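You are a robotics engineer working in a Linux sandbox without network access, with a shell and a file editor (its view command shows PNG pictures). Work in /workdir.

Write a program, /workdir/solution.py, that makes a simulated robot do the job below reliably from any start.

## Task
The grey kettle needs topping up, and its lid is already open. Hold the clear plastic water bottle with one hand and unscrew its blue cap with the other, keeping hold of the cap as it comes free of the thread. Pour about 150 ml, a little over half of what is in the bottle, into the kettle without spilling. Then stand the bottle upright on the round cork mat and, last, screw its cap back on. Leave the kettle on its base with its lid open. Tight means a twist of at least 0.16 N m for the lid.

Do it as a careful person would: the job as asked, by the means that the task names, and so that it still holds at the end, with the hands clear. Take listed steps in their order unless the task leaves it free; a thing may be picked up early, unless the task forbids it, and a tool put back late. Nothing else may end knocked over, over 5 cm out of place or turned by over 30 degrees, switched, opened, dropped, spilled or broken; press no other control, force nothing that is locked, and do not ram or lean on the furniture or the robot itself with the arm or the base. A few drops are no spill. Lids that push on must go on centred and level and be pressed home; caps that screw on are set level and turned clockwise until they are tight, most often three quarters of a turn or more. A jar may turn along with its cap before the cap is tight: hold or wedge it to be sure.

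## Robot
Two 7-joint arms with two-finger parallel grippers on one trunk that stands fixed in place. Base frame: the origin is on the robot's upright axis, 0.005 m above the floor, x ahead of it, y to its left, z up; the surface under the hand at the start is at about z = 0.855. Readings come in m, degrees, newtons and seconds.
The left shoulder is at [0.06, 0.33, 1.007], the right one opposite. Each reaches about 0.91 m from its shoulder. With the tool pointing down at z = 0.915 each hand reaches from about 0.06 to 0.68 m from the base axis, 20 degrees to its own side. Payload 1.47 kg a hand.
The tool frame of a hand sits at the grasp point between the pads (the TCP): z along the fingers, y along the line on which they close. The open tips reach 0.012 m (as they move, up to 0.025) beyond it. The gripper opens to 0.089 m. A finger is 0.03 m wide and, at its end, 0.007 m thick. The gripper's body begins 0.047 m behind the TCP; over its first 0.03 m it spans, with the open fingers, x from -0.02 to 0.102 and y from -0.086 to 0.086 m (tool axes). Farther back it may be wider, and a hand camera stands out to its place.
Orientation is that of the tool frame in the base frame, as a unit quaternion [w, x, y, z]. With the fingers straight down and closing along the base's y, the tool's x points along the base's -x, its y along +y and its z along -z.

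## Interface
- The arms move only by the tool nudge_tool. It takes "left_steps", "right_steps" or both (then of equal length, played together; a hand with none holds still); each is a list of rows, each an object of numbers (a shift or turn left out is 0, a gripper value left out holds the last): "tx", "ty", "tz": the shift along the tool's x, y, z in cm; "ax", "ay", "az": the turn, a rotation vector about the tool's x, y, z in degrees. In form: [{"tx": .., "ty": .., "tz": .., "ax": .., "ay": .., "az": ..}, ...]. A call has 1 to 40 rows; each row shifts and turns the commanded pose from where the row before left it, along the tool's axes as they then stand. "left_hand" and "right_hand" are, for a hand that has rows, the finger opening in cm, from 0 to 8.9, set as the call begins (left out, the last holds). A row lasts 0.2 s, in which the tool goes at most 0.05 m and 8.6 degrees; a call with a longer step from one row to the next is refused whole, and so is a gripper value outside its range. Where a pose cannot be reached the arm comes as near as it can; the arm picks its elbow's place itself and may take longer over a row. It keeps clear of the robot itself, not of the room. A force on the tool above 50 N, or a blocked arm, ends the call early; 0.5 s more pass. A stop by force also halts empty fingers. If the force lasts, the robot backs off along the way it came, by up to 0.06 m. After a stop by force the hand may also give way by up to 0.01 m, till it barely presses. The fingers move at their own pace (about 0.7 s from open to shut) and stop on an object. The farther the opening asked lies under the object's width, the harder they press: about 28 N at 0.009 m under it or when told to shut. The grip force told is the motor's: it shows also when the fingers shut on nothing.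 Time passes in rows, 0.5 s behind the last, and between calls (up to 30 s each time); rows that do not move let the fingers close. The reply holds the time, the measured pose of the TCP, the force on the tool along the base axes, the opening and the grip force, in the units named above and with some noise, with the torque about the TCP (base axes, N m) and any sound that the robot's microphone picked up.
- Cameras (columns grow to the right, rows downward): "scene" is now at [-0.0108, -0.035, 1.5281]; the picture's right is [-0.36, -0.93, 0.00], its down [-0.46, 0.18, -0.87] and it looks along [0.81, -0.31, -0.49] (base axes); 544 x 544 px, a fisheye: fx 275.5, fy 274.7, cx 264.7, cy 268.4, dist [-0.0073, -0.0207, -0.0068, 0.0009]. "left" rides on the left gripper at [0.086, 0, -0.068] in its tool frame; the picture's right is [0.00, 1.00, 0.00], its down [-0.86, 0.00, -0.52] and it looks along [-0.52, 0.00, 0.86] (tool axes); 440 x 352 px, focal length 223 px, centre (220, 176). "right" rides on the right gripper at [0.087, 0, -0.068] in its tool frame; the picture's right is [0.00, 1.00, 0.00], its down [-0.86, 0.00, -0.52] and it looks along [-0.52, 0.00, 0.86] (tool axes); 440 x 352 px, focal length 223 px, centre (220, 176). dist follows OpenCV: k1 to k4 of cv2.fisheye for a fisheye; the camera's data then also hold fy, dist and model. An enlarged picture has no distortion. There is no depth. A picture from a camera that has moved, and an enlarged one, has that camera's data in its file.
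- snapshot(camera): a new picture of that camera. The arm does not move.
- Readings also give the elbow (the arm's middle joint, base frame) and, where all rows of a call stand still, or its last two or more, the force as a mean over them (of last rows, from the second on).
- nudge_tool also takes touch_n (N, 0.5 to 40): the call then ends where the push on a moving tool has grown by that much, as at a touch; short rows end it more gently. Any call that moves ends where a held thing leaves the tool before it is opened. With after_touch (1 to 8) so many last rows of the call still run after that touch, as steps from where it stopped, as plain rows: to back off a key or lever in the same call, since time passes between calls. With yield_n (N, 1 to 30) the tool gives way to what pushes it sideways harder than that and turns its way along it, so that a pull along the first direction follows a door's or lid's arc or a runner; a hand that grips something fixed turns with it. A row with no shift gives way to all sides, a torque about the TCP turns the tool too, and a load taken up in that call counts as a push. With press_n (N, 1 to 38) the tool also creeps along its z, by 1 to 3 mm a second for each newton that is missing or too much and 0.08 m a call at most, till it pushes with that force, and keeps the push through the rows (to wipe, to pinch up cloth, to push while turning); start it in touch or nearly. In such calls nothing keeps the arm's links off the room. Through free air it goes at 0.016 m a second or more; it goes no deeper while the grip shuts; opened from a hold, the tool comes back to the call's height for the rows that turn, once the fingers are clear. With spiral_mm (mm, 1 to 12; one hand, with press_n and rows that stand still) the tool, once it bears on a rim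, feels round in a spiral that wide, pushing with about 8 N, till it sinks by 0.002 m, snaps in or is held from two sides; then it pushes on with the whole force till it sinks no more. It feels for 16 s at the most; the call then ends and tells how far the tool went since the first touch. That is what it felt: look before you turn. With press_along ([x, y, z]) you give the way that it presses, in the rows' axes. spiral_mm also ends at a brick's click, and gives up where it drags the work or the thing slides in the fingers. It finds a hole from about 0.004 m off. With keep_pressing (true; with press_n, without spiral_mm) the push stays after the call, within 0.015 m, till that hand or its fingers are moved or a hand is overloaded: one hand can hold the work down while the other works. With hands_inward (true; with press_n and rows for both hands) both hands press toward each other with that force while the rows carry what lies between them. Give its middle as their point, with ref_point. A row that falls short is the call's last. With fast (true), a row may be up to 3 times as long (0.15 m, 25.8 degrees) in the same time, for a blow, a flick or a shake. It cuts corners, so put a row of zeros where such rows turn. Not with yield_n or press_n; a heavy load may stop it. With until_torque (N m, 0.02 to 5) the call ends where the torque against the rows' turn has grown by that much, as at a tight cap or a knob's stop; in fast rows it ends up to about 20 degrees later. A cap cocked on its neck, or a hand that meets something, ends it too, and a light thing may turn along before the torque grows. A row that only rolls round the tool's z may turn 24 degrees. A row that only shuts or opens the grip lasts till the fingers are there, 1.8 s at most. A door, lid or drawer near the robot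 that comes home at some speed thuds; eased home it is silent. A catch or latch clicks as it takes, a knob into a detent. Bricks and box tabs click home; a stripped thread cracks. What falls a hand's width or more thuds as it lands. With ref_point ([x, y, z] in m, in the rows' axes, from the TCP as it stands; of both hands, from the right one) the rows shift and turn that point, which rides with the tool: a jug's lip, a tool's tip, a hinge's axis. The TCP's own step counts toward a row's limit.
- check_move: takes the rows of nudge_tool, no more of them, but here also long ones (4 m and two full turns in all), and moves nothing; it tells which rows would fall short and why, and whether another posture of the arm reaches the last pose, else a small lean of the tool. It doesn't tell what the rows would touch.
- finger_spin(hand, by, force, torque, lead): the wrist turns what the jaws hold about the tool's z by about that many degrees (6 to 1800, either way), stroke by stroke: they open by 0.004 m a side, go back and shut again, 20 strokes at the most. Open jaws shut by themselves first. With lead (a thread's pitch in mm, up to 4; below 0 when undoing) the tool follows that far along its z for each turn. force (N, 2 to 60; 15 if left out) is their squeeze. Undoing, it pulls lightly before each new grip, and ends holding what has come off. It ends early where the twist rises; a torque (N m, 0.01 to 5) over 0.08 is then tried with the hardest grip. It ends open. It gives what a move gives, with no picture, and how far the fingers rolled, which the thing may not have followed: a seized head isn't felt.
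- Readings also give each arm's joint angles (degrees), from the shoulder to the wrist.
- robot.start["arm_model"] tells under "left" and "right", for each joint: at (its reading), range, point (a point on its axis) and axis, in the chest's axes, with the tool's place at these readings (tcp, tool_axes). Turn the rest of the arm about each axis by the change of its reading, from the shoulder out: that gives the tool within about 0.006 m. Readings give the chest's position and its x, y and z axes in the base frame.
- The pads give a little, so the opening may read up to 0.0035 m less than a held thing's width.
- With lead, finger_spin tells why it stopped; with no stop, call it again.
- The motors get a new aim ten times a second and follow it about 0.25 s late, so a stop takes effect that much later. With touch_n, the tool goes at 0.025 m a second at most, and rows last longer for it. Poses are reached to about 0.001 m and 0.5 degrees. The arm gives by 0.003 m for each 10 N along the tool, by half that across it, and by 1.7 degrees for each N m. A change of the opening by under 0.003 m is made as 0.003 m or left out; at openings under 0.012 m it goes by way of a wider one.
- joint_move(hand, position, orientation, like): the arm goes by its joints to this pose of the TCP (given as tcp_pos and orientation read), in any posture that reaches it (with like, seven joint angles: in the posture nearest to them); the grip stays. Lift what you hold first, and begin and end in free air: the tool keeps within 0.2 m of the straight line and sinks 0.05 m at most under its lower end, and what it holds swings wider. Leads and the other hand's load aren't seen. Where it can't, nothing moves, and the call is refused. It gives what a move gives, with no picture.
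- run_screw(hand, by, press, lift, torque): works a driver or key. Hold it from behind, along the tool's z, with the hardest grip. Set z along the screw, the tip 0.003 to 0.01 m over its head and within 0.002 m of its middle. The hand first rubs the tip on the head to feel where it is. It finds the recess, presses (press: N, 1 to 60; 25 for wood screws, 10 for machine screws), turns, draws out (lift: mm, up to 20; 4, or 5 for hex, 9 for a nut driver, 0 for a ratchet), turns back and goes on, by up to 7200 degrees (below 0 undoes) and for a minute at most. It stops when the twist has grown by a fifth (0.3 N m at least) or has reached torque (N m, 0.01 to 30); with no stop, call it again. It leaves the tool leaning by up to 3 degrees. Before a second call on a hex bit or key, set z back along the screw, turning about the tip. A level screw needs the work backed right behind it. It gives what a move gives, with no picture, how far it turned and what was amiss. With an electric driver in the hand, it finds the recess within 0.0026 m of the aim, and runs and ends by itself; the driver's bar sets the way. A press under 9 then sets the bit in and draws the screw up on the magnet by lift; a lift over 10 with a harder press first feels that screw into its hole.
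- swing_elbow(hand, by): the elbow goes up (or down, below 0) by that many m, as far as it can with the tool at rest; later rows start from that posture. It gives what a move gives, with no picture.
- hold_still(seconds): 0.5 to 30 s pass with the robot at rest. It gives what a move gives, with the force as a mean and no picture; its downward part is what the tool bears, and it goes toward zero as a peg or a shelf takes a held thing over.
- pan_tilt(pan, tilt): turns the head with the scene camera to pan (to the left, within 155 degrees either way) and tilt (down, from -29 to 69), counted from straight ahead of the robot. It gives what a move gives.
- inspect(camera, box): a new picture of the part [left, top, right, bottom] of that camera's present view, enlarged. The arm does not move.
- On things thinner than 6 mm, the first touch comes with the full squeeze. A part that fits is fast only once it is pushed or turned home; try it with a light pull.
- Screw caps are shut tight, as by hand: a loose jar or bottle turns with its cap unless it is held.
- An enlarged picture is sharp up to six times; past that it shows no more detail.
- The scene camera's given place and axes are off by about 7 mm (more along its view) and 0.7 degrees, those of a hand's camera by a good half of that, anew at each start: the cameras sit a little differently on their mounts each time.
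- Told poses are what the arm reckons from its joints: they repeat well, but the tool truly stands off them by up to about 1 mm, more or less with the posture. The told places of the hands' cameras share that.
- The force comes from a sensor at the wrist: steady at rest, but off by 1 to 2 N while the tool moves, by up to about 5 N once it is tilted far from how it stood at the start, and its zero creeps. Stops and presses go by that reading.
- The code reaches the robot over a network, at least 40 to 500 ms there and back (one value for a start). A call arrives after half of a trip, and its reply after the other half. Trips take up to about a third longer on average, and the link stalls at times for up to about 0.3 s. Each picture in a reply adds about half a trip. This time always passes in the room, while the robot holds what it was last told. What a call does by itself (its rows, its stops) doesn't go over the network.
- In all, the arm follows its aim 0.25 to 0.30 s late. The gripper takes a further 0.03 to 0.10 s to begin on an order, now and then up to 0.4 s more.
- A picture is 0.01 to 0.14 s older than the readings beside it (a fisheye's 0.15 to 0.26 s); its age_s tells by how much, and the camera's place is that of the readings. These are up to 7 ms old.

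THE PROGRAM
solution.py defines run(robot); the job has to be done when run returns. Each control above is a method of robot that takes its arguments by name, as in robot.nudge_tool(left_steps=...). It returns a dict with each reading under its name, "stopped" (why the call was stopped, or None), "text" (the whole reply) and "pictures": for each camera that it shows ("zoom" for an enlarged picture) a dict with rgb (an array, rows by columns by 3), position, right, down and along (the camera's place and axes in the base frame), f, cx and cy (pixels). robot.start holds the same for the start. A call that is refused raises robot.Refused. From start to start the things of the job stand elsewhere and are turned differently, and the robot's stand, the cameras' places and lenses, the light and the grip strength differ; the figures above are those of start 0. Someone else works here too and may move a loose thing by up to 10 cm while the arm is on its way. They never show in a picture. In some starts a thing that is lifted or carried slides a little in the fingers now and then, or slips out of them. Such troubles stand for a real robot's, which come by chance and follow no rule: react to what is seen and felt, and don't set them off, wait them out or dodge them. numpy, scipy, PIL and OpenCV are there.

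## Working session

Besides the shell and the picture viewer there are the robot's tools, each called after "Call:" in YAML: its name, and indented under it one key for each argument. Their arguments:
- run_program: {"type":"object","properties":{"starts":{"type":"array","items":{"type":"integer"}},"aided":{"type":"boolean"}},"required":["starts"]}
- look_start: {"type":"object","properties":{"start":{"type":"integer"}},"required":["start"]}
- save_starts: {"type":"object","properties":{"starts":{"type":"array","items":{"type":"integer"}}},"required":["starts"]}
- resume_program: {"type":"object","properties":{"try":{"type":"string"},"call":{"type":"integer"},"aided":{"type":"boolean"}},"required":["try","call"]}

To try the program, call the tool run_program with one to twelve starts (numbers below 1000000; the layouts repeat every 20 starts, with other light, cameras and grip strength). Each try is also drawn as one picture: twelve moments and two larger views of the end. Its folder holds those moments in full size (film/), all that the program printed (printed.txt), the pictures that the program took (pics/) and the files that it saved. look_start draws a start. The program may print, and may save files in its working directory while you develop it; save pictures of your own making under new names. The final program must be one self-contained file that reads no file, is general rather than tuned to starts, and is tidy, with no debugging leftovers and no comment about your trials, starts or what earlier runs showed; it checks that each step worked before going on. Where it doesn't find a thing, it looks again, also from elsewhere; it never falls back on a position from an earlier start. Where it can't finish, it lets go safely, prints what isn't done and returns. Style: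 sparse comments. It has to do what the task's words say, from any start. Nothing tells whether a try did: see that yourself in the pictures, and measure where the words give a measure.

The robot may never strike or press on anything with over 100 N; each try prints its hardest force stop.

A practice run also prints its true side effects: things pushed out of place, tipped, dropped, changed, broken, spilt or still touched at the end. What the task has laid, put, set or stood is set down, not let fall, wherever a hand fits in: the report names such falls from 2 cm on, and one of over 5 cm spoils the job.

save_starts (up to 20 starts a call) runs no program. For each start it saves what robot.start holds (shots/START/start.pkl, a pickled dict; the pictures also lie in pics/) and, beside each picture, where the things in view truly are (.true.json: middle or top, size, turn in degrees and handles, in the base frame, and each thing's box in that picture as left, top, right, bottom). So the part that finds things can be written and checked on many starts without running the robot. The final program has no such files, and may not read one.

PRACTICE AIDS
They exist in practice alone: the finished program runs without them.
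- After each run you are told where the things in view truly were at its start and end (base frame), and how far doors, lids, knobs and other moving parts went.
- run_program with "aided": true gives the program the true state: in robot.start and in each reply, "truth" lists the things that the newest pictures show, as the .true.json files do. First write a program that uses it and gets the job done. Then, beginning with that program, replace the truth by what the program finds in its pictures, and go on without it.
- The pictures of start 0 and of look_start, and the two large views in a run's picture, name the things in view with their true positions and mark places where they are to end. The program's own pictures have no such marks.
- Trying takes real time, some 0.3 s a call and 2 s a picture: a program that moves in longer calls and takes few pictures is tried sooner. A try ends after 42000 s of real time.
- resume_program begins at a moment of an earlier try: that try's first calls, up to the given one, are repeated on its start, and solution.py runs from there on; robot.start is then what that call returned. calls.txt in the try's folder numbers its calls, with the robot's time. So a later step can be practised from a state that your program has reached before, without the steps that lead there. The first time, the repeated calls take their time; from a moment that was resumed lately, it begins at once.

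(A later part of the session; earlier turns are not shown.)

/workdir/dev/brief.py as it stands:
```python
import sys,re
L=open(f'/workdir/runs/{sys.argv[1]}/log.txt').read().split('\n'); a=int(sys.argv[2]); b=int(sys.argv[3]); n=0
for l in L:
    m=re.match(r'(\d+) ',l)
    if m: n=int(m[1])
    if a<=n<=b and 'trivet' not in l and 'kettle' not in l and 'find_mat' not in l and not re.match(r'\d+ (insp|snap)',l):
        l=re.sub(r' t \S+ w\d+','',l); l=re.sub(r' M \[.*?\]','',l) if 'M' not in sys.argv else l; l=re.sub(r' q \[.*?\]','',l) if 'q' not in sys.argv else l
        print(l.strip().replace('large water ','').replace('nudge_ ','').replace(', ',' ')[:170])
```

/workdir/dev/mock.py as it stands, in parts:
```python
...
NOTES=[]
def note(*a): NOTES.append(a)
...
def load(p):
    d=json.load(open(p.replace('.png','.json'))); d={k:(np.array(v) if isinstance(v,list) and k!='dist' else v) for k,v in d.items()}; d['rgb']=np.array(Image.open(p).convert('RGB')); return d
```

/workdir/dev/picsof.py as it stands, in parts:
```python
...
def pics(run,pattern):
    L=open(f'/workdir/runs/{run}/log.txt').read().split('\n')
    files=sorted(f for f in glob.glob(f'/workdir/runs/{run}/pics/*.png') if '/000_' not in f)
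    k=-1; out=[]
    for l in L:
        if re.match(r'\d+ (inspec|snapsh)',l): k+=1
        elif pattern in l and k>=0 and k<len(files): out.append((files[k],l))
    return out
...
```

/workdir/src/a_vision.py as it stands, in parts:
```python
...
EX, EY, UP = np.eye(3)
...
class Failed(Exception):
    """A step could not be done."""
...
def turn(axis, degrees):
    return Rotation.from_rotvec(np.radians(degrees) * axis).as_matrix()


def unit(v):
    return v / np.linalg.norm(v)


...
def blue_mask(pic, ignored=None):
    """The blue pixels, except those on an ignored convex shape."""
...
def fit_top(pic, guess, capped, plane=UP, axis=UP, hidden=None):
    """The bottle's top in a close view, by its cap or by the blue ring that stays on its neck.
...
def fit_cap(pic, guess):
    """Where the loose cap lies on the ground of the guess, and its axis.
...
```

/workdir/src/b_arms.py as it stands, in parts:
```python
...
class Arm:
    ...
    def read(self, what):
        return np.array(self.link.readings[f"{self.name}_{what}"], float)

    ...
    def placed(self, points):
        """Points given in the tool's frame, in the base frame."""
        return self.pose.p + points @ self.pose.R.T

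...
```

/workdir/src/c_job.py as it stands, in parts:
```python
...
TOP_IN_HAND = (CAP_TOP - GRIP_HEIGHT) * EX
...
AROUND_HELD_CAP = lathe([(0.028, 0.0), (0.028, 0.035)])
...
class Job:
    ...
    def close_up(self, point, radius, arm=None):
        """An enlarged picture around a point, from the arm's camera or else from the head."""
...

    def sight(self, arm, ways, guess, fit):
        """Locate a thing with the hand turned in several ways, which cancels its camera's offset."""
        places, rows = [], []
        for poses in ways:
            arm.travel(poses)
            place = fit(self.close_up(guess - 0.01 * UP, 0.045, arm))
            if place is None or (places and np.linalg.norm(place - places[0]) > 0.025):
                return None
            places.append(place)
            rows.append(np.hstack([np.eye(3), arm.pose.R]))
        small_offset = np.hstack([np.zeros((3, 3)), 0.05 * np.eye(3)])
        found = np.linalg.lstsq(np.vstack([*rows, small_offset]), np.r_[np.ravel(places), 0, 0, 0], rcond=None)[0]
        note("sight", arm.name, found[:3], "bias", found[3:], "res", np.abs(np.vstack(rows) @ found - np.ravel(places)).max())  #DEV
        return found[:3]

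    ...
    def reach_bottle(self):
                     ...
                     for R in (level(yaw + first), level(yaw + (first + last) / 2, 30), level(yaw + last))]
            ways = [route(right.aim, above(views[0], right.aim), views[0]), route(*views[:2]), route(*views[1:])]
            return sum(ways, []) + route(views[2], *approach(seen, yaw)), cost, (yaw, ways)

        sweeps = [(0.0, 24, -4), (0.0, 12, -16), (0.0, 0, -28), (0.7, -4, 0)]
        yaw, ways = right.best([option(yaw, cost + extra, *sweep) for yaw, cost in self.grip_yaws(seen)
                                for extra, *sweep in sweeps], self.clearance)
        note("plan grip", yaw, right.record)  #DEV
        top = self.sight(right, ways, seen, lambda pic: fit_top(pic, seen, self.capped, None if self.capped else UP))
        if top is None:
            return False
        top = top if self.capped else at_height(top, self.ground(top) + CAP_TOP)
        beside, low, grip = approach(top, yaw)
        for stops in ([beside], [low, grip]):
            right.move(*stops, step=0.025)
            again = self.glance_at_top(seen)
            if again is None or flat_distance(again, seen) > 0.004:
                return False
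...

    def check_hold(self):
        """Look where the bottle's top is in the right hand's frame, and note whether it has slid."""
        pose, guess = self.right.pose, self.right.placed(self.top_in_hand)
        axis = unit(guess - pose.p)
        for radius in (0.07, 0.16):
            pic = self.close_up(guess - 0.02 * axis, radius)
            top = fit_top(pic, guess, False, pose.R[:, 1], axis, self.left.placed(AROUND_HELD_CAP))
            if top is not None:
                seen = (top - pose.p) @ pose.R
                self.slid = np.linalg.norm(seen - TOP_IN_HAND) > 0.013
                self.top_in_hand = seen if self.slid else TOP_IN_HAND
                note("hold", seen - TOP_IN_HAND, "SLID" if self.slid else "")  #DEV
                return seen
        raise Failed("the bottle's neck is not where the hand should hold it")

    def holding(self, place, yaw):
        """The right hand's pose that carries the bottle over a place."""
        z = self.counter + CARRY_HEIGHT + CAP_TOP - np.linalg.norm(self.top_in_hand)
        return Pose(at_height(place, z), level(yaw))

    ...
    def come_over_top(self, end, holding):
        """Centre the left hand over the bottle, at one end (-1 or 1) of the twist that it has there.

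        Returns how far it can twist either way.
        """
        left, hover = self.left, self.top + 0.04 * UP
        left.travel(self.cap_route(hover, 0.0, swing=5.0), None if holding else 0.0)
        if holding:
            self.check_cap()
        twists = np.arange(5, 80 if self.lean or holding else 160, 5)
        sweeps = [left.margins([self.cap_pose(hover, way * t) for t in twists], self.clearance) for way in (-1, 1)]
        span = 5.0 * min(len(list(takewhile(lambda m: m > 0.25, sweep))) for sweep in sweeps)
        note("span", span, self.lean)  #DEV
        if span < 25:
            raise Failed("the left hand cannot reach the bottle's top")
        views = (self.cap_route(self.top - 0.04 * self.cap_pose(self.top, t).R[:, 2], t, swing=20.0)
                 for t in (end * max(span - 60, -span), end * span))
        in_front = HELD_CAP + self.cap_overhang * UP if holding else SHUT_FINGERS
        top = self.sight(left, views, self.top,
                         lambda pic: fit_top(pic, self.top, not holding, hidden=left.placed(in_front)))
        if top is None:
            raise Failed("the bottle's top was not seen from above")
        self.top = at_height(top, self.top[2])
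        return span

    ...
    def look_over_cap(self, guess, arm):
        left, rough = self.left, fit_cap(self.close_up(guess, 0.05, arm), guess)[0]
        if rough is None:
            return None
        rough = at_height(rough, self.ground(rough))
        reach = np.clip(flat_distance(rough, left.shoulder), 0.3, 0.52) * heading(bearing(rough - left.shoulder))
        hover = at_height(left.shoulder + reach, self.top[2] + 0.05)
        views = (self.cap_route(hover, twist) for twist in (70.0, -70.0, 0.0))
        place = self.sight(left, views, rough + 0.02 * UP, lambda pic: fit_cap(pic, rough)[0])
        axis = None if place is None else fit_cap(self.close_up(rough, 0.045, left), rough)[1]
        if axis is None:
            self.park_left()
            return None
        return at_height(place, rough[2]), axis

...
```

Call:
run_program:
  starts: [113,114,115,116,117,118,119,128,123,121,126,122]
  aided: true

```text
start 113: the program ran to its end; ended at 155 s after 108 calls; force stops 0; side effects: none; picture: runs/025_start113/film.png
truly, at the start (base frame, m): large water bottle middle [0.319, 0.139, 0.981], turned -131.0 degrees; kettle middle [0.577, -0.272, 0.97], turned -94.0 degrees; cork trivet middle [0.465, 0.181, 0.862], turned 178.0 degrees; lid middle [0.319, 0.139, 1.103], turned -131.0 degrees; kettle lid middle [0.576, -0.294, 1.128], turned to 82.0 degrees (shut 0.0, open 82.0)
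truly, at the end (base frame, m): large water bottle middle [0.463, 0.182, 0.993], turned -125.0 degrees; kettle middle [0.577, -0.272, 0.97], turned -94.0 degrees; cork trivet middle [0.465, 0.181, 0.862], turned 178.0 degrees; lid middle [0.463, 0.182, 1.115], turned -152.0 degrees; water heater igniter button middle [0.712, 0.565, 1.376], slid to -0.0 (shut 0.0, open 0.002); plastic beaker middle [0.737, 0.1, 0.916], turned -94.0 degrees; water heater knob middle [0.713, 0.66, 1.376], turned to 0.0 degrees (shut 0.0, open 170.0); kettle lid middle [0.576, -0.294, 1.128], turned to 82.0 degrees (shut 0.0, open 82.0)
truly, parts that move: kettle lid turns from 0 (shut) to 82 (open) degrees: 82 at the start, 82 to 82 on the way, 82 at the end; water heater igniter button slides from 0 (shut) to 2 (open) mm: -0 at the start, -0 to -0 on the way, -0 at the end; water heater knob turns from 0 (shut) to 170 (open) degrees: 0 at the start, 0 to 0 on the way, 0 at the end; kettle switch turns from 0 (shut) to 14 (open) degrees: 0 at the start, 0 to 0 on the way, 0 at the end; water heater gas cock turns from 0 (shut) to 90 (open) degrees: -0 at the start, -0 to -0 on the way, -0 at the end; kitchen top drawer slides from 0 (shut) to 384 (open) mm: 0 at the start, 0 to 0 on the way, 0 at the end; kitchen third drawer slides from 0 (shut) to 384 (open) mm: 0 at the start, 0 to 0 on the way, 0 at the end
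SCEN 13 creep5 torq
UNDO -0.09 -0.18 -0.29 -0.29 -0.3 -0.29 -0.28 -0.26 -0.25 -0.23 -0.21 -0.15 -0.09 -0.04

start 114: the program ran to its end; ended at 164 s after 113 calls; force stops 0; side effects: none; picture: runs/025_start114/film.png
truly, at the start (base frame, m): large water bottle middle [0.437, -0.111, 0.987], turned 139.0 degrees; kettle middle [0.587, -0.254, 0.976], turned -96.0 degrees; cork trivet middle [0.604, 0.197, 0.868], turned 15.0 degrees; lid middle [0.437, -0.111, 1.109], turned 139.0 degrees; kettle lid middle [0.586, -0.275, 1.135], turned to 82.0 degrees (shut 0.0, open 82.0)
truly, at the end (base frame, m): large water bottle middle [0.61, 0.197, 0.999], turned 149.0 degrees; kettle middle [0.587, -0.254, 0.976], turned -96.0 degrees; cork trivet middle [0.604, 0.198, 0.868], turned 15.0 degrees; lid middle [0.61, 0.197, 1.121], turned -152.0 degrees; plastic beaker middle [0.84, 0.053, 0.922], turned -96.0 degrees; seedling crate middle [0.862, 0.375, 1.038], turned -96.0 degrees; water heater igniter button middle [0.745, 0.58, 1.382], slid to -0.0 (shut 0.0, open 0.002); kettle base cord middle [0.771, -0.065, 0.868]; kettle lid middle [0.586, -0.275, 1.135], turned to 82.0 degrees (shut 0.0, open 82.0); water heater gas cock middle [0.859, 0.505, 1.207], turned to -0.0 degrees (shut 0.0, open 90.0)
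truly, parts that move: kettle lid turns from 0 (shut) to 82 (open) degrees: 82 at the start, 82 to 82 on the way, 82 at the end; water heater igniter button slides from 0 (shut) to 2 (open) mm: -0 at the start, -0 to -0 on the way, -0 at the end; kettle switch turns from 0 (shut) to 14 (open) degrees: 0 at the start, 0 to 0 on the way, 0 at the end; kitchen top drawer slides from 0 (shut) to 384 (open) mm: 0 at the start, 0 to 0 on the way, 0 at the end; kitchen third drawer slides from 0 (shut) to 384 (open) mm: 0 at the start, 0 to 0 on the way, 0 at the end; cooker gas cock turns from 0 (shut) to 90 (open) degrees: 90 at the start, 90 to 90 on the way, 90 at the end; water heater gas cock turns from 0 (shut) to 90 (open) degrees: -0 at the start, -0 to -0 on the way, -0 at the end
SCEN 14 creep4 torq
UNDO -0.11 -0.19 -0.26 -0.27 -0.24 -0.28 -0.26 -0.25 -0.25 -0.22 -0.18 -0.14 -0.08 -0.04

start 115: the program ran to its end; ended at 163 s after 107 calls; force stops 0; side effects: none; picture: runs/025_start115/film.png
truly, at the start (base frame, m): large water bottle middle [0.337, -0.038, 0.988], turned 72.0 degrees; kettle middle [0.611, -0.22, 0.977], turned -91.0 degrees; cork trivet middle [0.573, 0.23, 0.869], turned 59.0 degrees; lid middle [0.337, -0.038, 1.11], turned 72.0 degrees; kettle lid middle [0.611, -0.242, 1.135], turned to 82.0 degrees (shut 0.0, open 82.0)
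truly, at the end (base frame, m): large water bottle middle [0.574, 0.238, 1.0], turned 61.0 degrees; kettle middle [0.611, -0.22, 0.977], turned -91.0 degrees; cork trivet middle [0.573, 0.23, 0.869], turned 59.0 degrees; lid middle [0.574, 0.238, 1.122], turned 80.0 degrees; plastic beaker middle [0.769, 0.16, 0.923], turned -91.0 degrees; water heater igniter button middle [0.703, 0.624, 1.383], slid to -0.0 (shut 0.0, open 0.002); seedling crate middle [0.837, 0.428, 1.038], turned -91.0 degrees; kettle lid middle [0.611, -0.242, 1.135], turned to 82.0 degrees (shut 0.0, open 82.0); kettle base cord middle [0.779, -0.017, 0.869]
truly, parts that move: kettle lid turns from 0 (shut) to 82 (open) degrees: 82 at the start, 82 to 82 on the way, 82 at the end; water heater igniter button slides from 0 (shut) to 2 (open) mm: -0 at the start, -0 to -0 on the way, -0 at the end; kettle switch turns from 0 (shut) to 14 (open) degrees: 0 at the start, 0 to 0 on the way, 0 at the end; kitchen top drawer slides from 0 (shut) to 384 (open) mm: 0 at the start, 0 to 0 on the way, 0 at the end; water heater gas cock turns from 0 (shut) to 90 (open) degrees: -0 at the start, -0 to -0 on the way, -0 at the end; cooker gas cock turns from 0 (shut) to 90 (open) degrees: 90 at the start, 90 to 90 on the way, 90 at the end; kitchen third drawer slides from 0 (shut) to 384 (open) mm: 0 at the start, 0 to 0 on the way, 0 at the end
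SCEN 15 torq
UNDO -0.12 -0.2 -0.28 -0.28 -0.28 -0.28 -0.28 -0.25 -0.25 -0.23 -0.2 -0.15 -0.08 -0.03

start 116: the program ran to its end; ended at 120 s after 88 calls; force stops 0; side effects: none; picture: runs/025_start116/film.png
truly, at the start (base frame, m): large water bottle middle [0.292, 0.071, 0.978], turned 109.0 degrees; kettle middle [0.597, -0.206, 0.967], turned -87.0 degrees; cork trivet middle [0.473, 0.243, 0.859], turned 161.0 degrees; lid middle [0.292, 0.071, 1.1], turned 109.0 degrees; kettle lid middle [0.598, -0.228, 1.126], turned to 82.0 degrees (shut 0.0, open 82.0)
truly, at the end (base frame, m): large water bottle middle [0.472, 0.247, 0.99], turned 92.0 degrees; kettle middle [0.597, -0.206, 0.967], turned -87.0 degrees; cork trivet middle [0.472, 0.243, 0.859], turned 161.0 degrees; lid middle [0.472, 0.247, 1.112], turned 110.0 degrees; plastic beaker middle [0.671, 0.183, 0.913], turned -87.0 degrees; water heater gas cock middle [0.743, 0.586, 1.198], turned to -0.0 degrees (shut 0.0, open 90.0); seedling crate middle [0.767, 0.459, 1.029], turned -87.0 degrees
truly, parts that move: kettle lid turns from 0 (shut) to 82 (open) degrees: 82 at the start, 82 to 82 on the way, 82 at the end; water heater igniter button slides from 0 (shut) to 2 (open) mm: -0 at the start, -0 to -0 on the way, -0 at the end; water heater knob turns from 0 (shut) to 170 (open) degrees: 0 at the start, 0 to 0 on the way, 0 at the end; water heater gas cock turns from 0 (shut) to 90 (open) degrees: -0 at the start, -0 to -0 on the way, -0 at the end; kettle switch turns from 0 (shut) to 14 (open) degrees: 0 at the start, 0 to 0 on the way, 0 at the end; kitchen top drawer slides from 0 (shut) to 384 (open) mm: 0 at the start, 0 to 0 on the way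, 0 at the end; cooker gas cock turns from 0 (shut) to 90 (open) degrees: 90 at the start, 90 to 90 on the way, 90 at the end; kitchen third drawer slides from 0 (shut) to 384 (open) mm: 0 at the start, 0 to 0 on the way, 0 at the end
SCEN 16 creep3

start 117: the program ran to its end; ended at 198 s after 146 calls; force stops 0; side effects: none; picture: runs/025_start117/film.png
truly, at the start (base frame, m): large water bottle middle [0.383, -0.061, 0.983], turned 165.0 degrees; kettle middle [0.596, -0.186, 0.972], turned -89.0 degrees; cork trivet middle [0.432, 0.417, 0.864], turned 0.0 degrees; lid middle [0.383, -0.061, 1.105], turned 165.0 degrees; kettle lid middle [0.597, -0.208, 1.13], turned to 82.0 degrees (shut 0.0, open 82.0)
truly, at the end (base frame, m): large water bottle middle [0.422, 0.416, 0.995], turned 163.0 degrees; kettle middle [0.596, -0.186, 0.972], turned -89.0 degrees; cork trivet middle [0.432, 0.418, 0.864], turned 0.0 degrees; lid middle [0.422, 0.416, 1.117], turned -169.0 degrees; water heater igniter button middle [0.66, 0.66, 1.378], slid to -0.0 (shut 0.0, open 0.002); water heater gas cock middle [0.782, 0.598, 1.203], turned to -0.0 degrees (shut 0.0, open 90.0); seedling crate middle [0.799, 0.469, 1.033], turned -89.0 degrees
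truly, parts that move: kettle lid turns from 0 (shut) to 82 (open) degrees: 82 at the start, 82 to 82 on the way, 82 at the end; water heater igniter button slides from 0 (shut) to 2 (open) mm: -0 at the start, -0 to -0 on the way, -0 at the end; water heater knob turns from 0 (shut) to 170 (open) degrees: 0 at the start, 0 to 0 on the way, 0 at the end; kettle switch turns from 0 (shut) to 14 (open) degrees: 0 at the start, 0 to 0 on the way, 0 at the end; kitchen top drawer slides from 0 (shut) to 384 (open) mm: 0 at the start, 0 to 0 on the way, 0 at the end; kitchen third drawer slides from 0 (shut) to 384 (open) mm: 0 at the start, 0 to 0 on the way, 0 at the end; water heater gas cock turns from 0 (shut) to 90 (open) degrees: -0 at the start, -0 to -0 on the way, -0 at the end; cooker gas cock turns from 0 (shut) to 90 (open) degrees: 90 at the start, 90 to 90 on the way, 90 at the end
SCEN 17 middrop
Taking the cap again: the cap is not between the fingers.

start 118: the program ran to its end; ended at 149 s after 125 calls; force stops 0; side effects: none; picture: runs/025_start118/film.png
truly, at the start (base frame, m): large water bottle middle [0.34, -0.112, 0.991], turned -145.0 degrees; kettle middle [0.543, -0.306, 0.98], turned -96.0 degrees; cork trivet middle [0.545, 0.145, 0.872], turned 105.0 degrees; lid middle [0.34, -0.112, 1.113], turned -145.0 degrees; kettle lid middle [0.542, -0.328, 1.139], turned to 82.0 degrees (shut 0.0, open 82.0); kettle switch middle [0.445, -0.32, 0.904], turned to 0.0 degrees (shut 0.0, open 14.0)
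truly, at the end (base frame, m): large water bottle middle [0.553, 0.142, 1.003], turned -162.0 degrees; kettle middle [0.543, -0.306, 0.98], turned -96.0 degrees; cork trivet middle [0.545, 0.145, 0.872], turned 105.0 degrees; lid middle [0.553, 0.142, 1.125], turned -140.0 degrees; plastic beaker middle [0.719, 0.062, 0.926], turned -96.0 degrees; water heater igniter button middle [0.701, 0.528, 1.386], slid to -0.0 (shut 0.0, open 0.002); water heater knob middle [0.704, 0.623, 1.386], turned to 0.0 degrees (shut 0.0, open 170.0); seedling crate middle [0.818, 0.323, 1.042], turned -96.0 degrees; flower pot middle [0.46, 0.756, 1.032], turned -96.0 degrees; kettle base cord middle [0.727, -0.117, 0.872]; water heater pilot gas button middle [0.716, 0.682, 1.386], slid to -0.0 (shut 0.0, open 0.002)
truly, parts that move: kettle lid turns from 0 (shut) to 82 (open) degrees: 82 at the start, 82 to 82 on the way, 82 at the end; kettle switch turns from 0 (shut) to 14 (open) degrees: 0 at the start, 0 to 0 on the way, 0 at the end; water heater igniter button slides from 0 (shut) to 2 (open) mm: -0 at the start, -0 to -0 on the way, -0 at the end; water heater knob turns from 0 (shut) to 170 (open) degrees: 0 at the start, 0 to 0 on the way, 0 at the end; water heater pilot gas button slides from 0 (shut) to 2 (open) mm: -0 at the start, -0 to -0 on the way, -0 at the end; kitchen top drawer slides from 0 (shut) to 384 (open) mm: 0 at the start, 0 to 0 on the way, 0 at the end; kitchen third drawer slides from 0 (shut) to 384 (open) mm: 0 at the start, 0 to 0 on the way, 0 at the end; water heater gas cock turns from 0 (shut) to 90 (open) degrees: -0 at the start, -0 to -0 on the way, -0 at the end
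SCEN 18 torq
UNDO -0.09 -0.16 -0.27 -0.22 -0.25 -0.26 -0.26 -0.27 -0.24 -0.22 -0.19 -0.16 -0.08 -0.03

start 119: the program ran to its end; ended at 157 s after 105 calls; force stops 0; side effects: none; picture: runs/025_start119/film.png
truly, at the start (base frame, m): large water bottle middle [0.34, -0.1, 0.98], turned 70.0 degrees; kettle middle [0.617, -0.216, 0.969], turned -91.0 degrees; cork trivet middle [0.49, 0.174, 0.861], turned -63.0 degrees; lid middle [0.34, -0.1, 1.102], turned 70.0 degrees; kettle lid middle [0.617, -0.238, 1.127], turned to 82.0 degrees (shut 0.0, open 82.0)
truly, at the end (base frame, m): large water bottle middle [0.49, 0.184, 0.992], turned 65.0 degrees; kettle middle [0.617, -0.216, 0.969], turned -91.0 degrees; cork trivet middle [0.49, 0.174, 0.861], turned -63.0 degrees; lid middle [0.49, 0.184, 1.114], turned -18.0 degrees; kettle lid middle [0.617, -0.238, 1.127], turned to 82.0 degrees (shut 0.0, open 82.0); water heater igniter button middle [0.709, 0.628, 1.375], slid to -0.0 (shut 0.0, open 0.002); plastic beaker middle [0.801, 0.164, 0.915], turned -91.0 degrees
truly, parts that move: kettle lid turns from 0 (shut) to 82 (open) degrees: 82 at the start, 82 to 82 on the way, 82 at the end; water heater igniter button slides from 0 (shut) to 2 (open) mm: -0 at the start, -0 to -0 on the way, -0 at the end; kettle switch turns from 0 (shut) to 14 (open) degrees: 0 at the start, 0 to 0 on the way, 0 at the end; kitchen top drawer slides from 0 (shut) to 384 (open) mm: 0 at the start, 0 to 0 on the way, 0 at the end; cooker front left knob turns from 0 (shut) to 160 (open) degrees: 0 at the start, 0 to 0 on the way, 0 at the end; kitchen third drawer slides from 0 (shut) to 384 (open) mm: 0 at the start, 0 to 0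 on the way, 0 at the end; cooker gas cock turns from 0 (shut) to 90 (open) degrees: 90 at the start, 90 to 90 on the way, 90 at the end
SCEN 19 latedrop
Taking the cap again: the cap slid in the fingers.

start 128: the program ran to its end; ended at 347 s after 200 calls; force stops 0; side effects: none; picture: runs/025_start128/film.png
truly, at the start (base frame, m): large water bottle middle [0.406, 0.035, 0.986], turned -36.0 degrees; kettle middle [0.679, -0.216, 0.975], turned -88.0 degrees; cork trivet middle [0.525, 0.438, 0.867], turned 106.0 degrees; lid middle [0.406, 0.035, 1.108], turned -36.0 degrees; kettle lid middle [0.681, -0.237, 1.134], turned to 82.0 degrees (shut 0.0, open 82.0)
truly, at the end (base frame, m): large water bottle middle [0.522, 0.438, 0.998], turned -22.0 degrees; kettle middle [0.679, -0.216, 0.975], turned -88.0 degrees; cork trivet middle [0.526, 0.438, 0.867], turned 106.0 degrees; lid middle [0.522, 0.438, 1.121], turned 13.0 degrees; water heater igniter button middle [0.715, 0.632, 1.382], slid to -0.0 (shut 0.0, open 0.002); water heater gas cock middle [0.84, 0.574, 1.206], turned to -0.0 degrees (shut 0.0, open 90.0); seedling crate middle [0.861, 0.446, 1.037], turned -88.0 degrees; pot lid middle [0.583, 0.63, 0.879], turned -88.0 degrees
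truly, parts that move: kettle lid turns from 0 (shut) to 82 (open) degrees: 82 at the start, 82 to 82 on the way, 82 at the end; water heater igniter button slides from 0 (shut) to 2 (open) mm: -0 at the start, -0 to -0 on the way, -0 at the end; kettle switch turns from 0 (shut) to 14 (open) degrees: 0 at the start, 0 to 0 on the way, 0 at the end; kitchen top drawer slides from 0 (shut) to 384 (open) mm: 0 at the start, 0 to 0 on the way, 0 at the end; water heater gas cock turns from 0 (shut) to 90 (open) degrees: -0 at the start, -0 to -0 on the way, -0 at the end; pan cupboard right door turns from 0 (shut) to 100 (open) degrees: 0 at the start, 0 to 0 on the way, 0 at the end
SCEN 8 off8
Taking the cap again: the cap slid in the fingers.

start 123: the program ran to its end; ended at 164 s after 97 calls; force stops 0; side effects: none; picture: runs/025_start123/film.png
truly, at the start (base frame, m): large water bottle middle [0.602, 0.124, 0.99], turned 127.0 degrees; kettle middle [0.56, -0.269, 0.979], turned -96.0 degrees; cork trivet middle [0.541, 0.344, 0.871], turned 161.0 degrees; kettle lid middle [0.559, -0.291, 1.137], turned to 82.0 degrees (shut 0.0, open 82.0); lid middle [0.602, 0.124, 1.112], turned 127.0 degrees
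truly, at the end (base frame, m): large water bottle middle [0.547, 0.339, 1.002], turned 142.0 degrees; kettle middle [0.56, -0.269, 0.979], turned -96.0 degrees; cork trivet middle [0.541, 0.345, 0.871], turned 161.0 degrees; lid middle [0.547, 0.339, 1.124], turned -176.0 degrees; water heater gas cock middle [0.835, 0.488, 1.21], turned to -0.0 degrees (shut 0.0, open 90.0); seedling crate middle [0.837, 0.359, 1.041], turned -96.0 degrees; water heater igniter button middle [0.72, 0.564, 1.385], slid to -0.0 (shut 0.0, open 0.002); plastic beaker middle [0.823, 0.128, 0.925], turned -96.0 degrees; seedling crate middle [0.837, 0.359, 0.924], turned -96.0 degrees; water heater knob middle [0.723, 0.659, 1.385], turned to 0.0 degrees (shut 0.0, open 170.0); pot lid middle [0.589, 0.581, 0.883], turned -96.0 degrees
truly, parts that move: kettle lid turns from 0 (shut) to 82 (open) degrees: 82 at the start, 82 to 82 on the way, 82 at the end; water heater knob turns from 0 (shut) to 170 (open) degrees: 0 at the start, 0 to 0 on the way, 0 at the end; kettle switch turns from 0 (shut) to 14 (open) degrees: 0 at the start, 0 to 0 on the way, 0 at the end; water heater igniter button slides from 0 (shut) to 2 (open) mm: -0 at the start, -0 to -0 on the way, -0 at the end; water heater gas cock turns from 0 (shut) to 90 (open) degrees: -0 at the start, -0 to -0 on the way, -0 at the end; cooker gas cock turns from 0 (shut) to 90 (open) degrees: 90 at the start, 90 to 90 on the way, 90 at the end; kitchen top drawer slides from 0 (shut) to 384 (open) mm: 0 at the start, 0 to 0 on the way, 0 at the end
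SCEN 3 off3

start 121: the program ran to its end; ended at 167 s after 119 calls; force stops 0; side effects: none; picture: runs/025_start121/film.png
truly, at the start (base frame, m): large water bottle middle [0.399, -0.023, 0.981], turned 122.0 degrees; kettle middle [0.647, -0.266, 0.969], turned -89.0 degrees; cork trivet middle [0.666, 0.273, 0.862], turned 9.0 degrees; lid middle [0.399, -0.023, 1.103], turned 122.0 degrees; kettle lid middle [0.648, -0.288, 1.128], turned to 82.0 degrees (shut 0.0, open 82.0)
truly, at the end (base frame, m): large water bottle middle [0.667, 0.277, 0.993], turned 112.0 degrees; kettle middle [0.647, -0.266, 0.969], turned -89.0 degrees; cork trivet middle [0.666, 0.273, 0.862], turned 9.0 degrees; lid middle [0.667, 0.277, 1.115], turned -177.0 degrees; seedling crate middle [0.848, 0.39, 1.031], turned -89.0 degrees; water heater gas cock middle [0.831, 0.519, 1.201], turned to -0.0 degrees (shut 0.0, open 90.0); water heater igniter button middle [0.708, 0.581, 1.376], slid to -0.0 (shut 0.0, open 0.002); plastic beaker middle [0.862, 0.071, 0.916], turned -89.0 degrees; seedling crate middle [0.848, 0.39, 0.914], turned -89.0 degrees; water heater knob middle [0.7, 0.676, 1.376], turned to 0.0 degrees (shut 0.0, open 170.0); flower pot middle [0.443, 0.78, 1.022], turned -89.0 degrees
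truly, parts that move: kettle lid turns from 0 (shut) to 82 (open) degrees: 82 at the start, 82 to 82 on the way, 82 at the end; water heater igniter button slides from 0 (shut) to 2 (open) mm: -0 at the start, -0 to -0 on the way, -0 at the end; water heater knob turns from 0 (shut) to 170 (open) degrees: 0 at the start, 0 to 0 on the way, 0 at the end; kettle switch turns from 0 (shut) to 14 (open) degrees: 0 at the start, 0 to 0 on the way, 0 at the end; kitchen top drawer slides from 0 (shut) to 384 (open) mm: 0 at the start, 0 to 0 on the way, 0 at the end; water heater gas cock turns from 0 (shut) to 90 (open) degrees: -0 at the start, -0 to -0 on the way, -0 at the end; cooker gas cock turns from 0 (shut) to 90 (open) degrees: 90 at the start, 90 to 90 on the way, 90 at the end
SCEN 1 torq
UNDO -0.11 -0.14 -0.28 -0.27 -0.27 -0.24 -0.27 -0.26 -0.27 -0.23 -0.21 -0.16 -0.09 -0.03

start 126: the program ran to its end; ended at 87 s after 56 calls; force stops 0; side effects: none; picture: runs/025_start126/film.png
truly, at the start (base frame, m): large water bottle middle [0.576, 0.298, 0.991], turned 15.0 degrees; kettle middle [0.659, -0.181, 0.98], turned -90.0 degrees; cork trivet middle [0.395, 0.088, 0.872], turned 30.0 degrees; lid middle [0.576, 0.298, 1.113], turned 15.0 degrees; kettle lid middle [0.659, -0.202, 1.139], turned to 82.0 degrees (shut 0.0, open 82.0)
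truly, at the end (base frame, m): large water bottle middle [0.531, 0.097, 0.991], turned -9.0 degrees; kettle middle [0.659, -0.181, 0.98], turned -90.0 degrees; cork trivet middle [0.395, 0.088, 0.872], turned 30.0 degrees; lid middle [0.421, 0.429, 0.873], turned 99.0 degrees; pot lid middle [0.592, 0.667, 0.884], turned -90.0 degrees; kettle lid middle [0.659, -0.202, 1.139], turned to 82.0 degrees (shut 0.0, open 82.0); bucket middle [0.461, 0.866, 0.988], turned -90.0 degrees; seedling crate middle [0.864, 0.474, 0.925], turned -90.0 degrees; seedling crate middle [0.864, 0.474, 1.042], turned -90.0 degrees
truly, parts that move: kettle lid turns from 0 (shut) to 82 (open) degrees: 82 at the start, 82 to 82 on the way, 82 at the end; water heater igniter button slides from 0 (shut) to 2 (open) mm: -0 at the start, -0 to -0 on the way, -0 at the end; water heater gas cock turns from 0 (shut) to 90 (open) degrees: -0 at the start, -0 to -0 on the way, -0 at the end; kettle switch turns from 0 (shut) to 14 (open) degrees: 0 at the start, 0 to 0 on the way, 0 at the end; kitchen top drawer slides from 0 (shut) to 384 (open) mm: 0 at the start, 0 to 0 on the way, 0 at the end; pan cupboard right door turns from 0 (shut) to 100 (open) degrees: 0 at the start, 0 to 0 on the way, 0 at the end
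SCEN 6 slip slide
Stopped: the bottle's neck is not where the hand should hold it. Not done: pour the water, stand the bottle on the mat, screw the cap back on.

start 122: the program ran to its end; ended at 40 s after 46 calls; force stops 0; side effects: none; picture: runs/025_start122/film.png
truly, at the start (base frame, m): large water bottle middle [0.535, 0.06, 0.994], turned 9.0 degrees; kettle middle [0.571, -0.252, 0.983], turned -92.0 degrees; cork trivet middle [0.332, 0.112, 0.875], turned -60.0 degrees; lid middle [0.535, 0.06, 1.116], turned 9.0 degrees; kettle lid middle [0.571, -0.274, 1.141], turned to 82.0 degrees (shut 0.0, open 82.0); kettle switch middle [0.474, -0.273, 0.907], turned to 0.0 degrees (shut 0.0, open 14.0)
truly, at the end (base frame, m): large water bottle middle [0.535, 0.06, 0.994], turned 9.0 degrees; kettle middle [0.571, -0.252, 0.983], turned -92.0 degrees; cork trivet middle [0.332, 0.112, 0.875], turned -60.0 degrees; lid middle [0.535, 0.06, 1.116], turned 9.0 degrees; kettle lid middle [0.571, -0.274, 1.141], turned to 82.0 degrees (shut 0.0, open 82.0); water heater igniter button middle [0.666, 0.592, 1.389], slid to -0.0 (shut 0.0, open 0.002); left curtain middle [0.706, -0.187, 1.487], its own corners [[0.701, 0.248, 1.042], [0.681, -0.625, 1.037], [0.699, -0.628, 1.94], [0.718, 0.236, 1.939]], 5% lying open; kettle base middle [0.572, -0.22, 0.88], turned -92.0 degrees; kettle base cord middle [0.74, -0.05, 0.875]; kettle switch middle [0.474, -0.273, 0.907], turned to 0.0 degrees (shut 0.0, open 14.0); water heater knob middle [0.662, 0.687, 1.389], turned to 0.0 degrees (shut 0.0, open 170.0); plastic beaker middle [0.804, 0.199, 0.929], turned -92.0 degrees; flower pot middle [0.41, 0.802, 1.035], turned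 -92.0 degrees; water heater gas cock middle [0.786, 0.525, 1.214], turned to -0.0 degrees (shut 0.0, open 90.0)
truly, parts that move: kettle lid turns from 0 (shut) to 82 (open) degrees: 82 at the start, 82 to 82 on the way, 82 at the end; kettle switch turns from 0 (shut) to 14 (open) degrees: 0 at the start, 0 to 0 on the way, 0 at the end; water heater igniter button slides from 0 (shut) to 2 (open) mm: -0 at the start, -0 to -0 on the way, -0 at the end; water heater gas cock turns from 0 (shut) to 90 (open) degrees: -0 at the start, -0 to -0 on the way, -0 at the end; water heater knob turns from 0 (shut) to 170 (open) degrees: 0 at the start, 0 to 0 on the way, 0 at the end
SCEN 2 neck
Stopped: the bottle could not be gripped. Not done: take hold of the bottle, unscrew the cap, pour the water, stand the bottle on the mat, screw the cap back on.
```

```bash
cd /workdir && python3 dev/brief.py 025_start122 0 22; echo; python3 dev/brief.py 025_start126 36 50; cat dev/picsof.py; ls runs/025_start122/pics | head -20 | tr '\n' ' '
```

```text
T bottle [0.535 0.06 0.994] 9.0 0
T lid [0.535 0.06 1.116] 9.0 0
* ===== find the things
1 joint_  [0.3596 0.4305 1.29] F [0.0 0.0 0.2] o 0.0888
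2 joint_  [0.3301 -0.4403 1.2897] F [0.1 -0.2 0.0] o 0.0888
3 pan_ti pan=0 tilt=45
* find_beaker [0.8536 0.2266 0.98  ] 1.2617
* ===== take hold of the bottle
* fit_top [0.5256 0.0689 1.1403] 0.7006
* plan grip 62.6767 0.3669
9 right=17 [0.5518 0.0252 1.1983] F [-2.0 2.3 2.5] o 0.0888
* fit_top [0.5342 0.0565 1.1216] 0.5696
11 right=5 [0.5768 0.0092 1.1873] F [-2.0 1.9 2.1] o 0.0888
* fit_top [0.5338 0.0553 1.1221] 0.4713
13 right_hand=8.9 right=1 [0.5773 0.0093 1.187] F [-1.78 1.97 1.98] o 0.0888
14 right=3 [0.552 -0.0343 1.1938] F [-1.6 1.8 2.2] o 0.0888
* fit_top [0.5237 0.0686 1.1417] 0.7092
* plan grip 62.6612 0.3875
17 right=6 [0.5511 0.0256 1.1981] F [-1.6 2.3 2.5] o 0.0888
* fit_top [0.5343 0.0564 1.1215] 0.5658
19 right=5 [0.577 0.0092 1.1865] F [-1.7 2.1 1.7] o 0.0888
* fit_top [0.5335 0.0555 1.1223] 0.4776
21 right_hand=8.9 right=1 [0.5772 0.009 1.1868] F [-1.88 2.09 2.08] o 0.0888
22 right=3 [0.5531 -0.0345 1.193] F [-2.2 2.1 2.1] o 0.0888

36 left=23 [0.4605 0.357 1.2056] F [0.1 0.2 0.2] o 0.0312
T lid [0.46 0.357 1.187] 177.0 0
* cap edge 0.0505
* ===== pour the water
39 right=4 [0.576 0.2987 1.0042] F [0.5 -0.4 -4.0] o 0.0668
T bottle [0.576 0.299 1.03] 15.0 0
* fit_top [0.5352 0.2774 1.1831] 0.6414
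* hold [ 0.0003 -0.     -0.0005]
* EMULATE carry_on
42 right_hand=7.4 right=1 [0.5767 0.2988 1.0044] F [0.99 -0.42 -0.29] o 0.0736
T bottle [0.579 0.297 0.992] 13.0 0
43 right_hand=5.6 right=1 [0.576 0.2985 1.0048] F [1.74 -0.69 1.12] o 0.0672
T bottle [0.576 0.299 0.992] 13.0 1
44 right=12 [0.5274 0.0911 1.0035] F [1.0 0.6 -0.2] o 0.0656
T bottle [0.529 0.096 0.991] -9.0 24
* fit_top [0.63   0.0618 1.0071] 0.4702
* fit_top [0.5876 0.0583 1.0423] 0.4634
47 left=6 [0.3601 0.4294 1.3003] F [0.1 0.2 0.1] o 0.0312
T lid [0.36 0.43 1.282] -169.0 0
48 touch_n=2.5 right=40 [0.5274 0.0915 1.0036] F [-0.1 0.1 0.0] o 0.0656 !! ["stopped in row 3 (right hand): the force on the tool changed by as much as was asked; the co
T lid [0.36 0.429 1.282] -169.0 0
49 right_hand=8.9 right=1 [0.5274 0.0906 1.0037] F [0.35 -0.03 -0.11] o 0.0888
T bottle [0.532 0.098 0.991] -9.0 23
50 right=9 [0.5085 0.0439 1.1998] F [0.8 -0.6 -0.5] o 0.0888
T bottle [0.531 0.097 0.991] -9.0 23
"""picsof.py run pattern : picture files whose following log lines match"""
import re,glob,sys
def pics(run,pattern):
    L=open(f'/workdir/runs/{run}/log.txt').read().split('\n')
    files=sorted(f for f in glob.glob(f'/workdir/runs/{run}/pics/*.png') if '/000_' not in f)
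    k=-1; out=[]
    for l in L:
        if re.match(r'\d+ (inspec|snapsh)',l): k+=1
        elif pattern in l and k>=0 and k<len(files): out.append((files[k],l))
    return out
if __name__=='__main__':
    for f,l in pics(sys.argv[1],sys.argv[2]): print(f,l)
000_left.json 000_left.png 000_right.json 000_right.png 000_scene.json 000_scene.png 005_scene.json 005_scene.png 006_zoom.json 006_zoom.png 007_scene.json 007_scene.png 008_scene.json 008_scene.png 009_zoom.json 009_zoom.png 011_zoom.json 011_zoom.png 014_zoom.json 014_zoom.png 
```

```bash
cd /workdir && python3 dev/picsof.py 025_start126 fit_top | tail -3; cat > /tmp/v.py <<'E'
exec(open('/workdir/dev/mock.py').read())
ims=[]
for f in sys.argv[2:]:
    p=load(f); m=blue_mask(p); a=cv2.resize(p['rgb'],(440,400)); b=cv2.resize(np.dstack([m*255]*3).astype(np.uint8),(440,400)); ims.append(np.vstack([a,b]))
Image.fromarray(np.hstack(ims)).save(sys.argv[1])
E
python3 /tmp/v.py /tmp/m1.png runs/025_start122/pics/011_zoom.png runs/025_start122/pics/014_zoom.png $(python3 dev/picsof.py 025_start126 fit_top | tail -2 | cut -d' ' -f1)
```

```text
/workdir/runs/025_start126/pics/048_zoom.png   * fit_top [0.5352 0.2774 1.1831] 0.6414
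/workdir/runs/025_start126/pics/054_zoom.png   * fit_top [0.63   0.0618 1.0071] 0.4702
/workdir/runs/025_start126/pics/055_zoom.png   * fit_top [0.5876 0.0583 1.0423] 0.4634
```

View /tmp/m1.png

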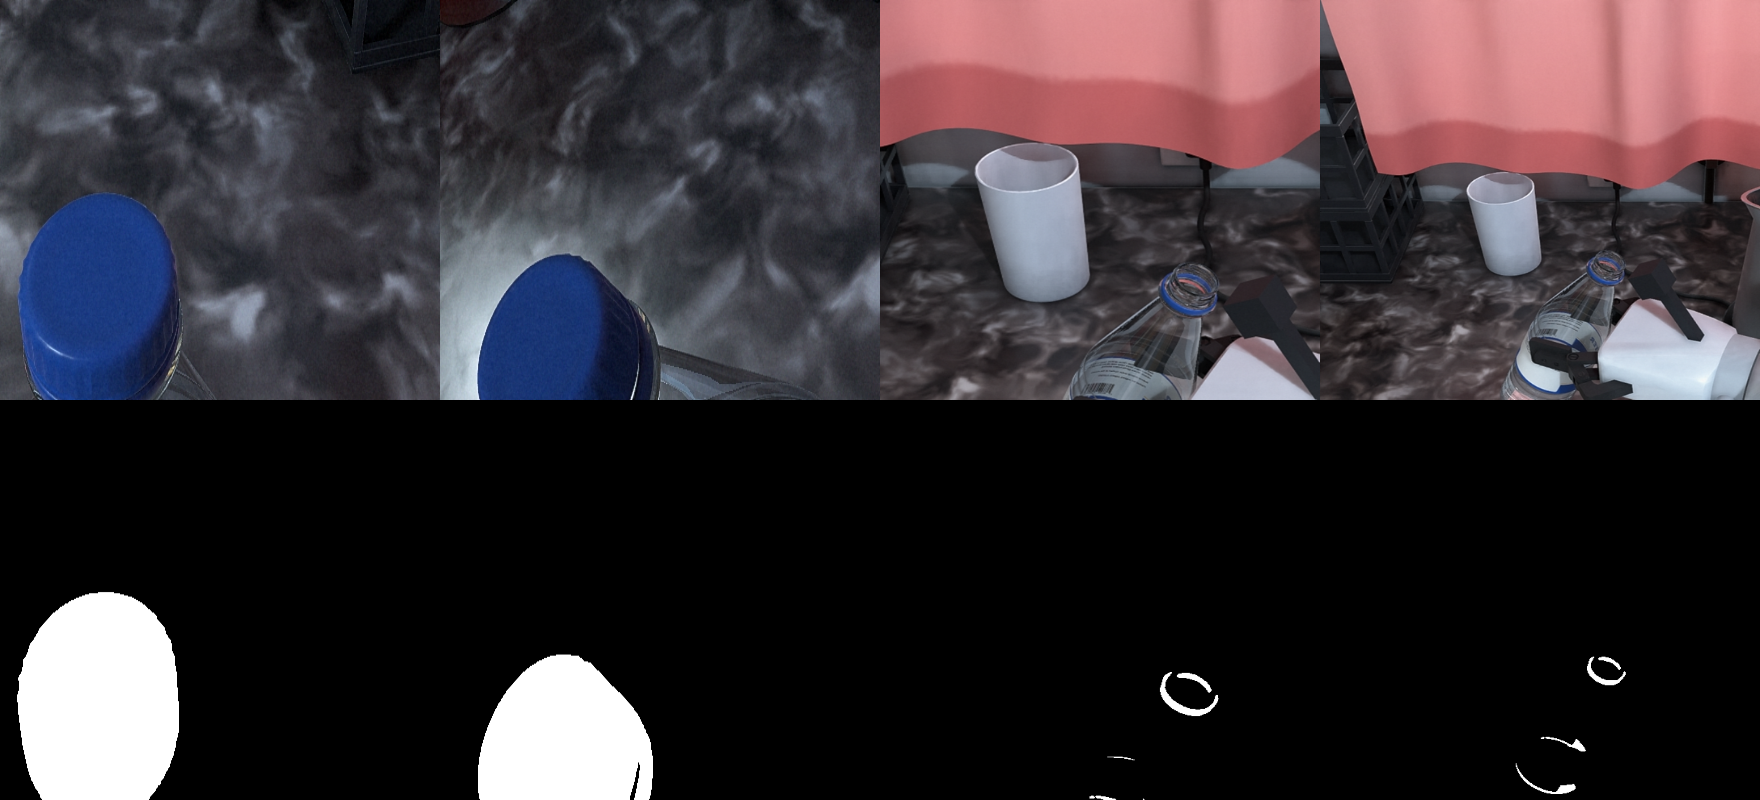

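```bash
cd /workdir && python3 - <<'E'
s=open('src/c_job.py').read()
a=s.index('    def check_hold(self):'); b=s.index('    def holding(self')
s=s[:a]+'''    def check_hold(self):
        """Look where the bottle's top is in the right hand's frame, and note whether it has slid."""
        pose, cap = self.right.pose, self.left.placed(AROUND_HELD_CAP)
        for radius, lean in ((0.07, 0), (0.1, -22), (0.1, 22), (0.16, 0)):
            guess = self.right.placed(turn(EY, lean) @ self.top_in_hand)
            axis = unit(guess - pose.p)
            top = fit_top(self.close_up(guess - 0.02 * axis, radius), guess, False, pose.R[:, 1], axis, cap)
            if top is not None:
                seen = (top - pose.p) @ pose.R
                self.slid = np.linalg.norm(seen - TOP_IN_HAND) > 0.013
                self.top_in_hand = seen if self.slid else TOP_IN_HAND
                note("hold", seen - TOP_IN_HAND, "SLID" if self.slid else "")  #DEV
                return seen
        raise Failed("the bottle's neck is not where the hand should hold it")

'''+s[b:]
s=s.replace("def sight(self, arm, ways, guess, fit):","def sight(self, arm, ways, guess, radius, fit):")
s=s.replace("place = fit(self.close_up(guess - 0.01 * UP, 0.045, arm))","place = fit(self.close_up(guess - 0.01 * UP, radius, arm))")
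s=s.replace("        top = self.sight(right, ways, seen, lambda pic: fit_top(pic, seen, self.capped, None if self.capped else UP))\n",
"""        top = self.sight(right, ways, seen, 0.08 if self.capped else 0.055,
                         lambda pic: fit_top(pic, seen, self.capped, None if self.capped else UP))
""")
s=s.replace("top = self.sight(left, views, self.top,\n","top = self.sight(left, views, self.top, 0.045,\n")
s=s.replace("place = self.sight(left, views, rough + 0.02 * UP, lambda","place = self.sight(left, views, rough + 0.02 * UP, 0.06, lambda")
s=s.replace("axis = None if place is None else fit_cap(self.close_up(rough, 0.045, left), rough)[1]","axis = None if place is None else fit_cap(self.close_up(place, 0.045, left), rough)[1]")
open('src/c_job.py','w').write(s)
E
cat > /tmp/a.py <<'E'
exec(open('/workdir/dev/mock.py').read())
np.set_printoptions(precision=4)
st=pickle.loads(pickle.load(open('runs/025_start126/states.pkl','rb'))[45])
_,p,R=st['right']['aim']
for f in ('054','055'):
  for lean in (0,-22,22):
    pic=load(f'runs/025_start126/pics/{f}_zoom.png'); pic['position']=pic['position']+st['job']['head_error']
    g=p+R@turn(EY,lean)@TOP_IN_HAND; t=fit_top(pic,g,False,R[:,1],unit(g-p)); print(f,lean,NOTES[-1],None if t is None else (t-p)@R)
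E
python3 /tmp/a.py; grep -h "fit_top" runs/02[1345]_*/log.txt | awk '{print int($NF*20)/20}' | sort | uniq -c
```

```text
054 0 ('fit_top', array([0.6323, 0.0622, 1.0051]), np.float32(0.46910942)) None
054 -22 ('fit_top', array([0.6549, 0.0674, 0.9876]), np.float32(0.3841724)) None
054 22 ('fit_top', array([0.5028, 0.0461, 1.1116]), np.float32(0.7060181)) [ 0.1011  0.     -0.047 ]
055 0 ('fit_top', array([0.6319, 0.0627, 1.0047]), np.float32(0.47448048)) None
055 -22 ('fit_top', array([0.6541, 0.067 , 0.9868]), np.float32(0.44251254)) None
055 22 ('fit_top', array([0.4971, 0.0459, 1.1158]), np.float32(0.6903457)) [ 0.1007  0.     -0.0465]
      7 0.45
      1 0.5
     15 0.55
     40 0.6
    149 0.65
    220 0.7
    416 0.75
    203 0.8
```

```bash
cd /workdir && cat > /tmp/a.py <<'E'
import glob,os
exec(open('/workdir/dev/picsof.py').read().split('if __name')[0])
out=[]
for d in sorted(glob.glob('runs/02[1345]_*')):
    r=os.path.basename(d)
    for f,l in pics(r,'fit_top'):
        s=float(l.split()[-1])
        if s<.61 and r!='025_start122': out.append((s,f))
for s,f in sorted(out): print(s,f)
E
python3 /tmp/a.py
```

```text
0.4634 /workdir/runs/025_start126/pics/055_zoom.png
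0.4702 /workdir/runs/025_start126/pics/054_zoom.png
0.5493 /workdir/runs/024_start103/pics/014_zoom.png
0.5606 /workdir/runs/025_start123/pics/077_zoom.png
0.5756 /workdir/runs/025_start117/pics/136_zoom.png
0.5849 /workdir/runs/021_start60/pics/171_zoom.png
0.5865 /workdir/runs/024_start104/pics/011_zoom.png
0.5877 /workdir/runs/025_start117/pics/062_zoom.png
0.5885 /workdir/runs/025_start117/pics/138_zoom.png
0.5921 /workdir/runs/024_start104/pics/014_zoom.png
0.5927 /workdir/runs/021_start71/pics/009_zoom.png
0.5973 /workdir/runs/021_start71/pics/018_zoom.png
0.5992 /workdir/runs/021_start71/pics/021_zoom.png
0.6024 /workdir/runs/024_start103/pics/016_zoom.png
0.6033 /workdir/runs/023_start71/pics/018_zoom.png
0.6034 /workdir/runs/025_start117/pics/068_zoom.png
0.6065 /workdir/runs/025_start119/pics/065_zoom.png
0.6081 /workdir/runs/025_start123/pics/080_zoom.png
```

```bash
cd /workdir && python3 /tmp/v.py /tmp/m1.png runs/025_start123/pics/077_zoom.png runs/025_start117/pics/136_zoom.png runs/025_start117/pics/062_zoom.png runs/021_start71/pics/009_zoom.png
```

```text
(no output)
```

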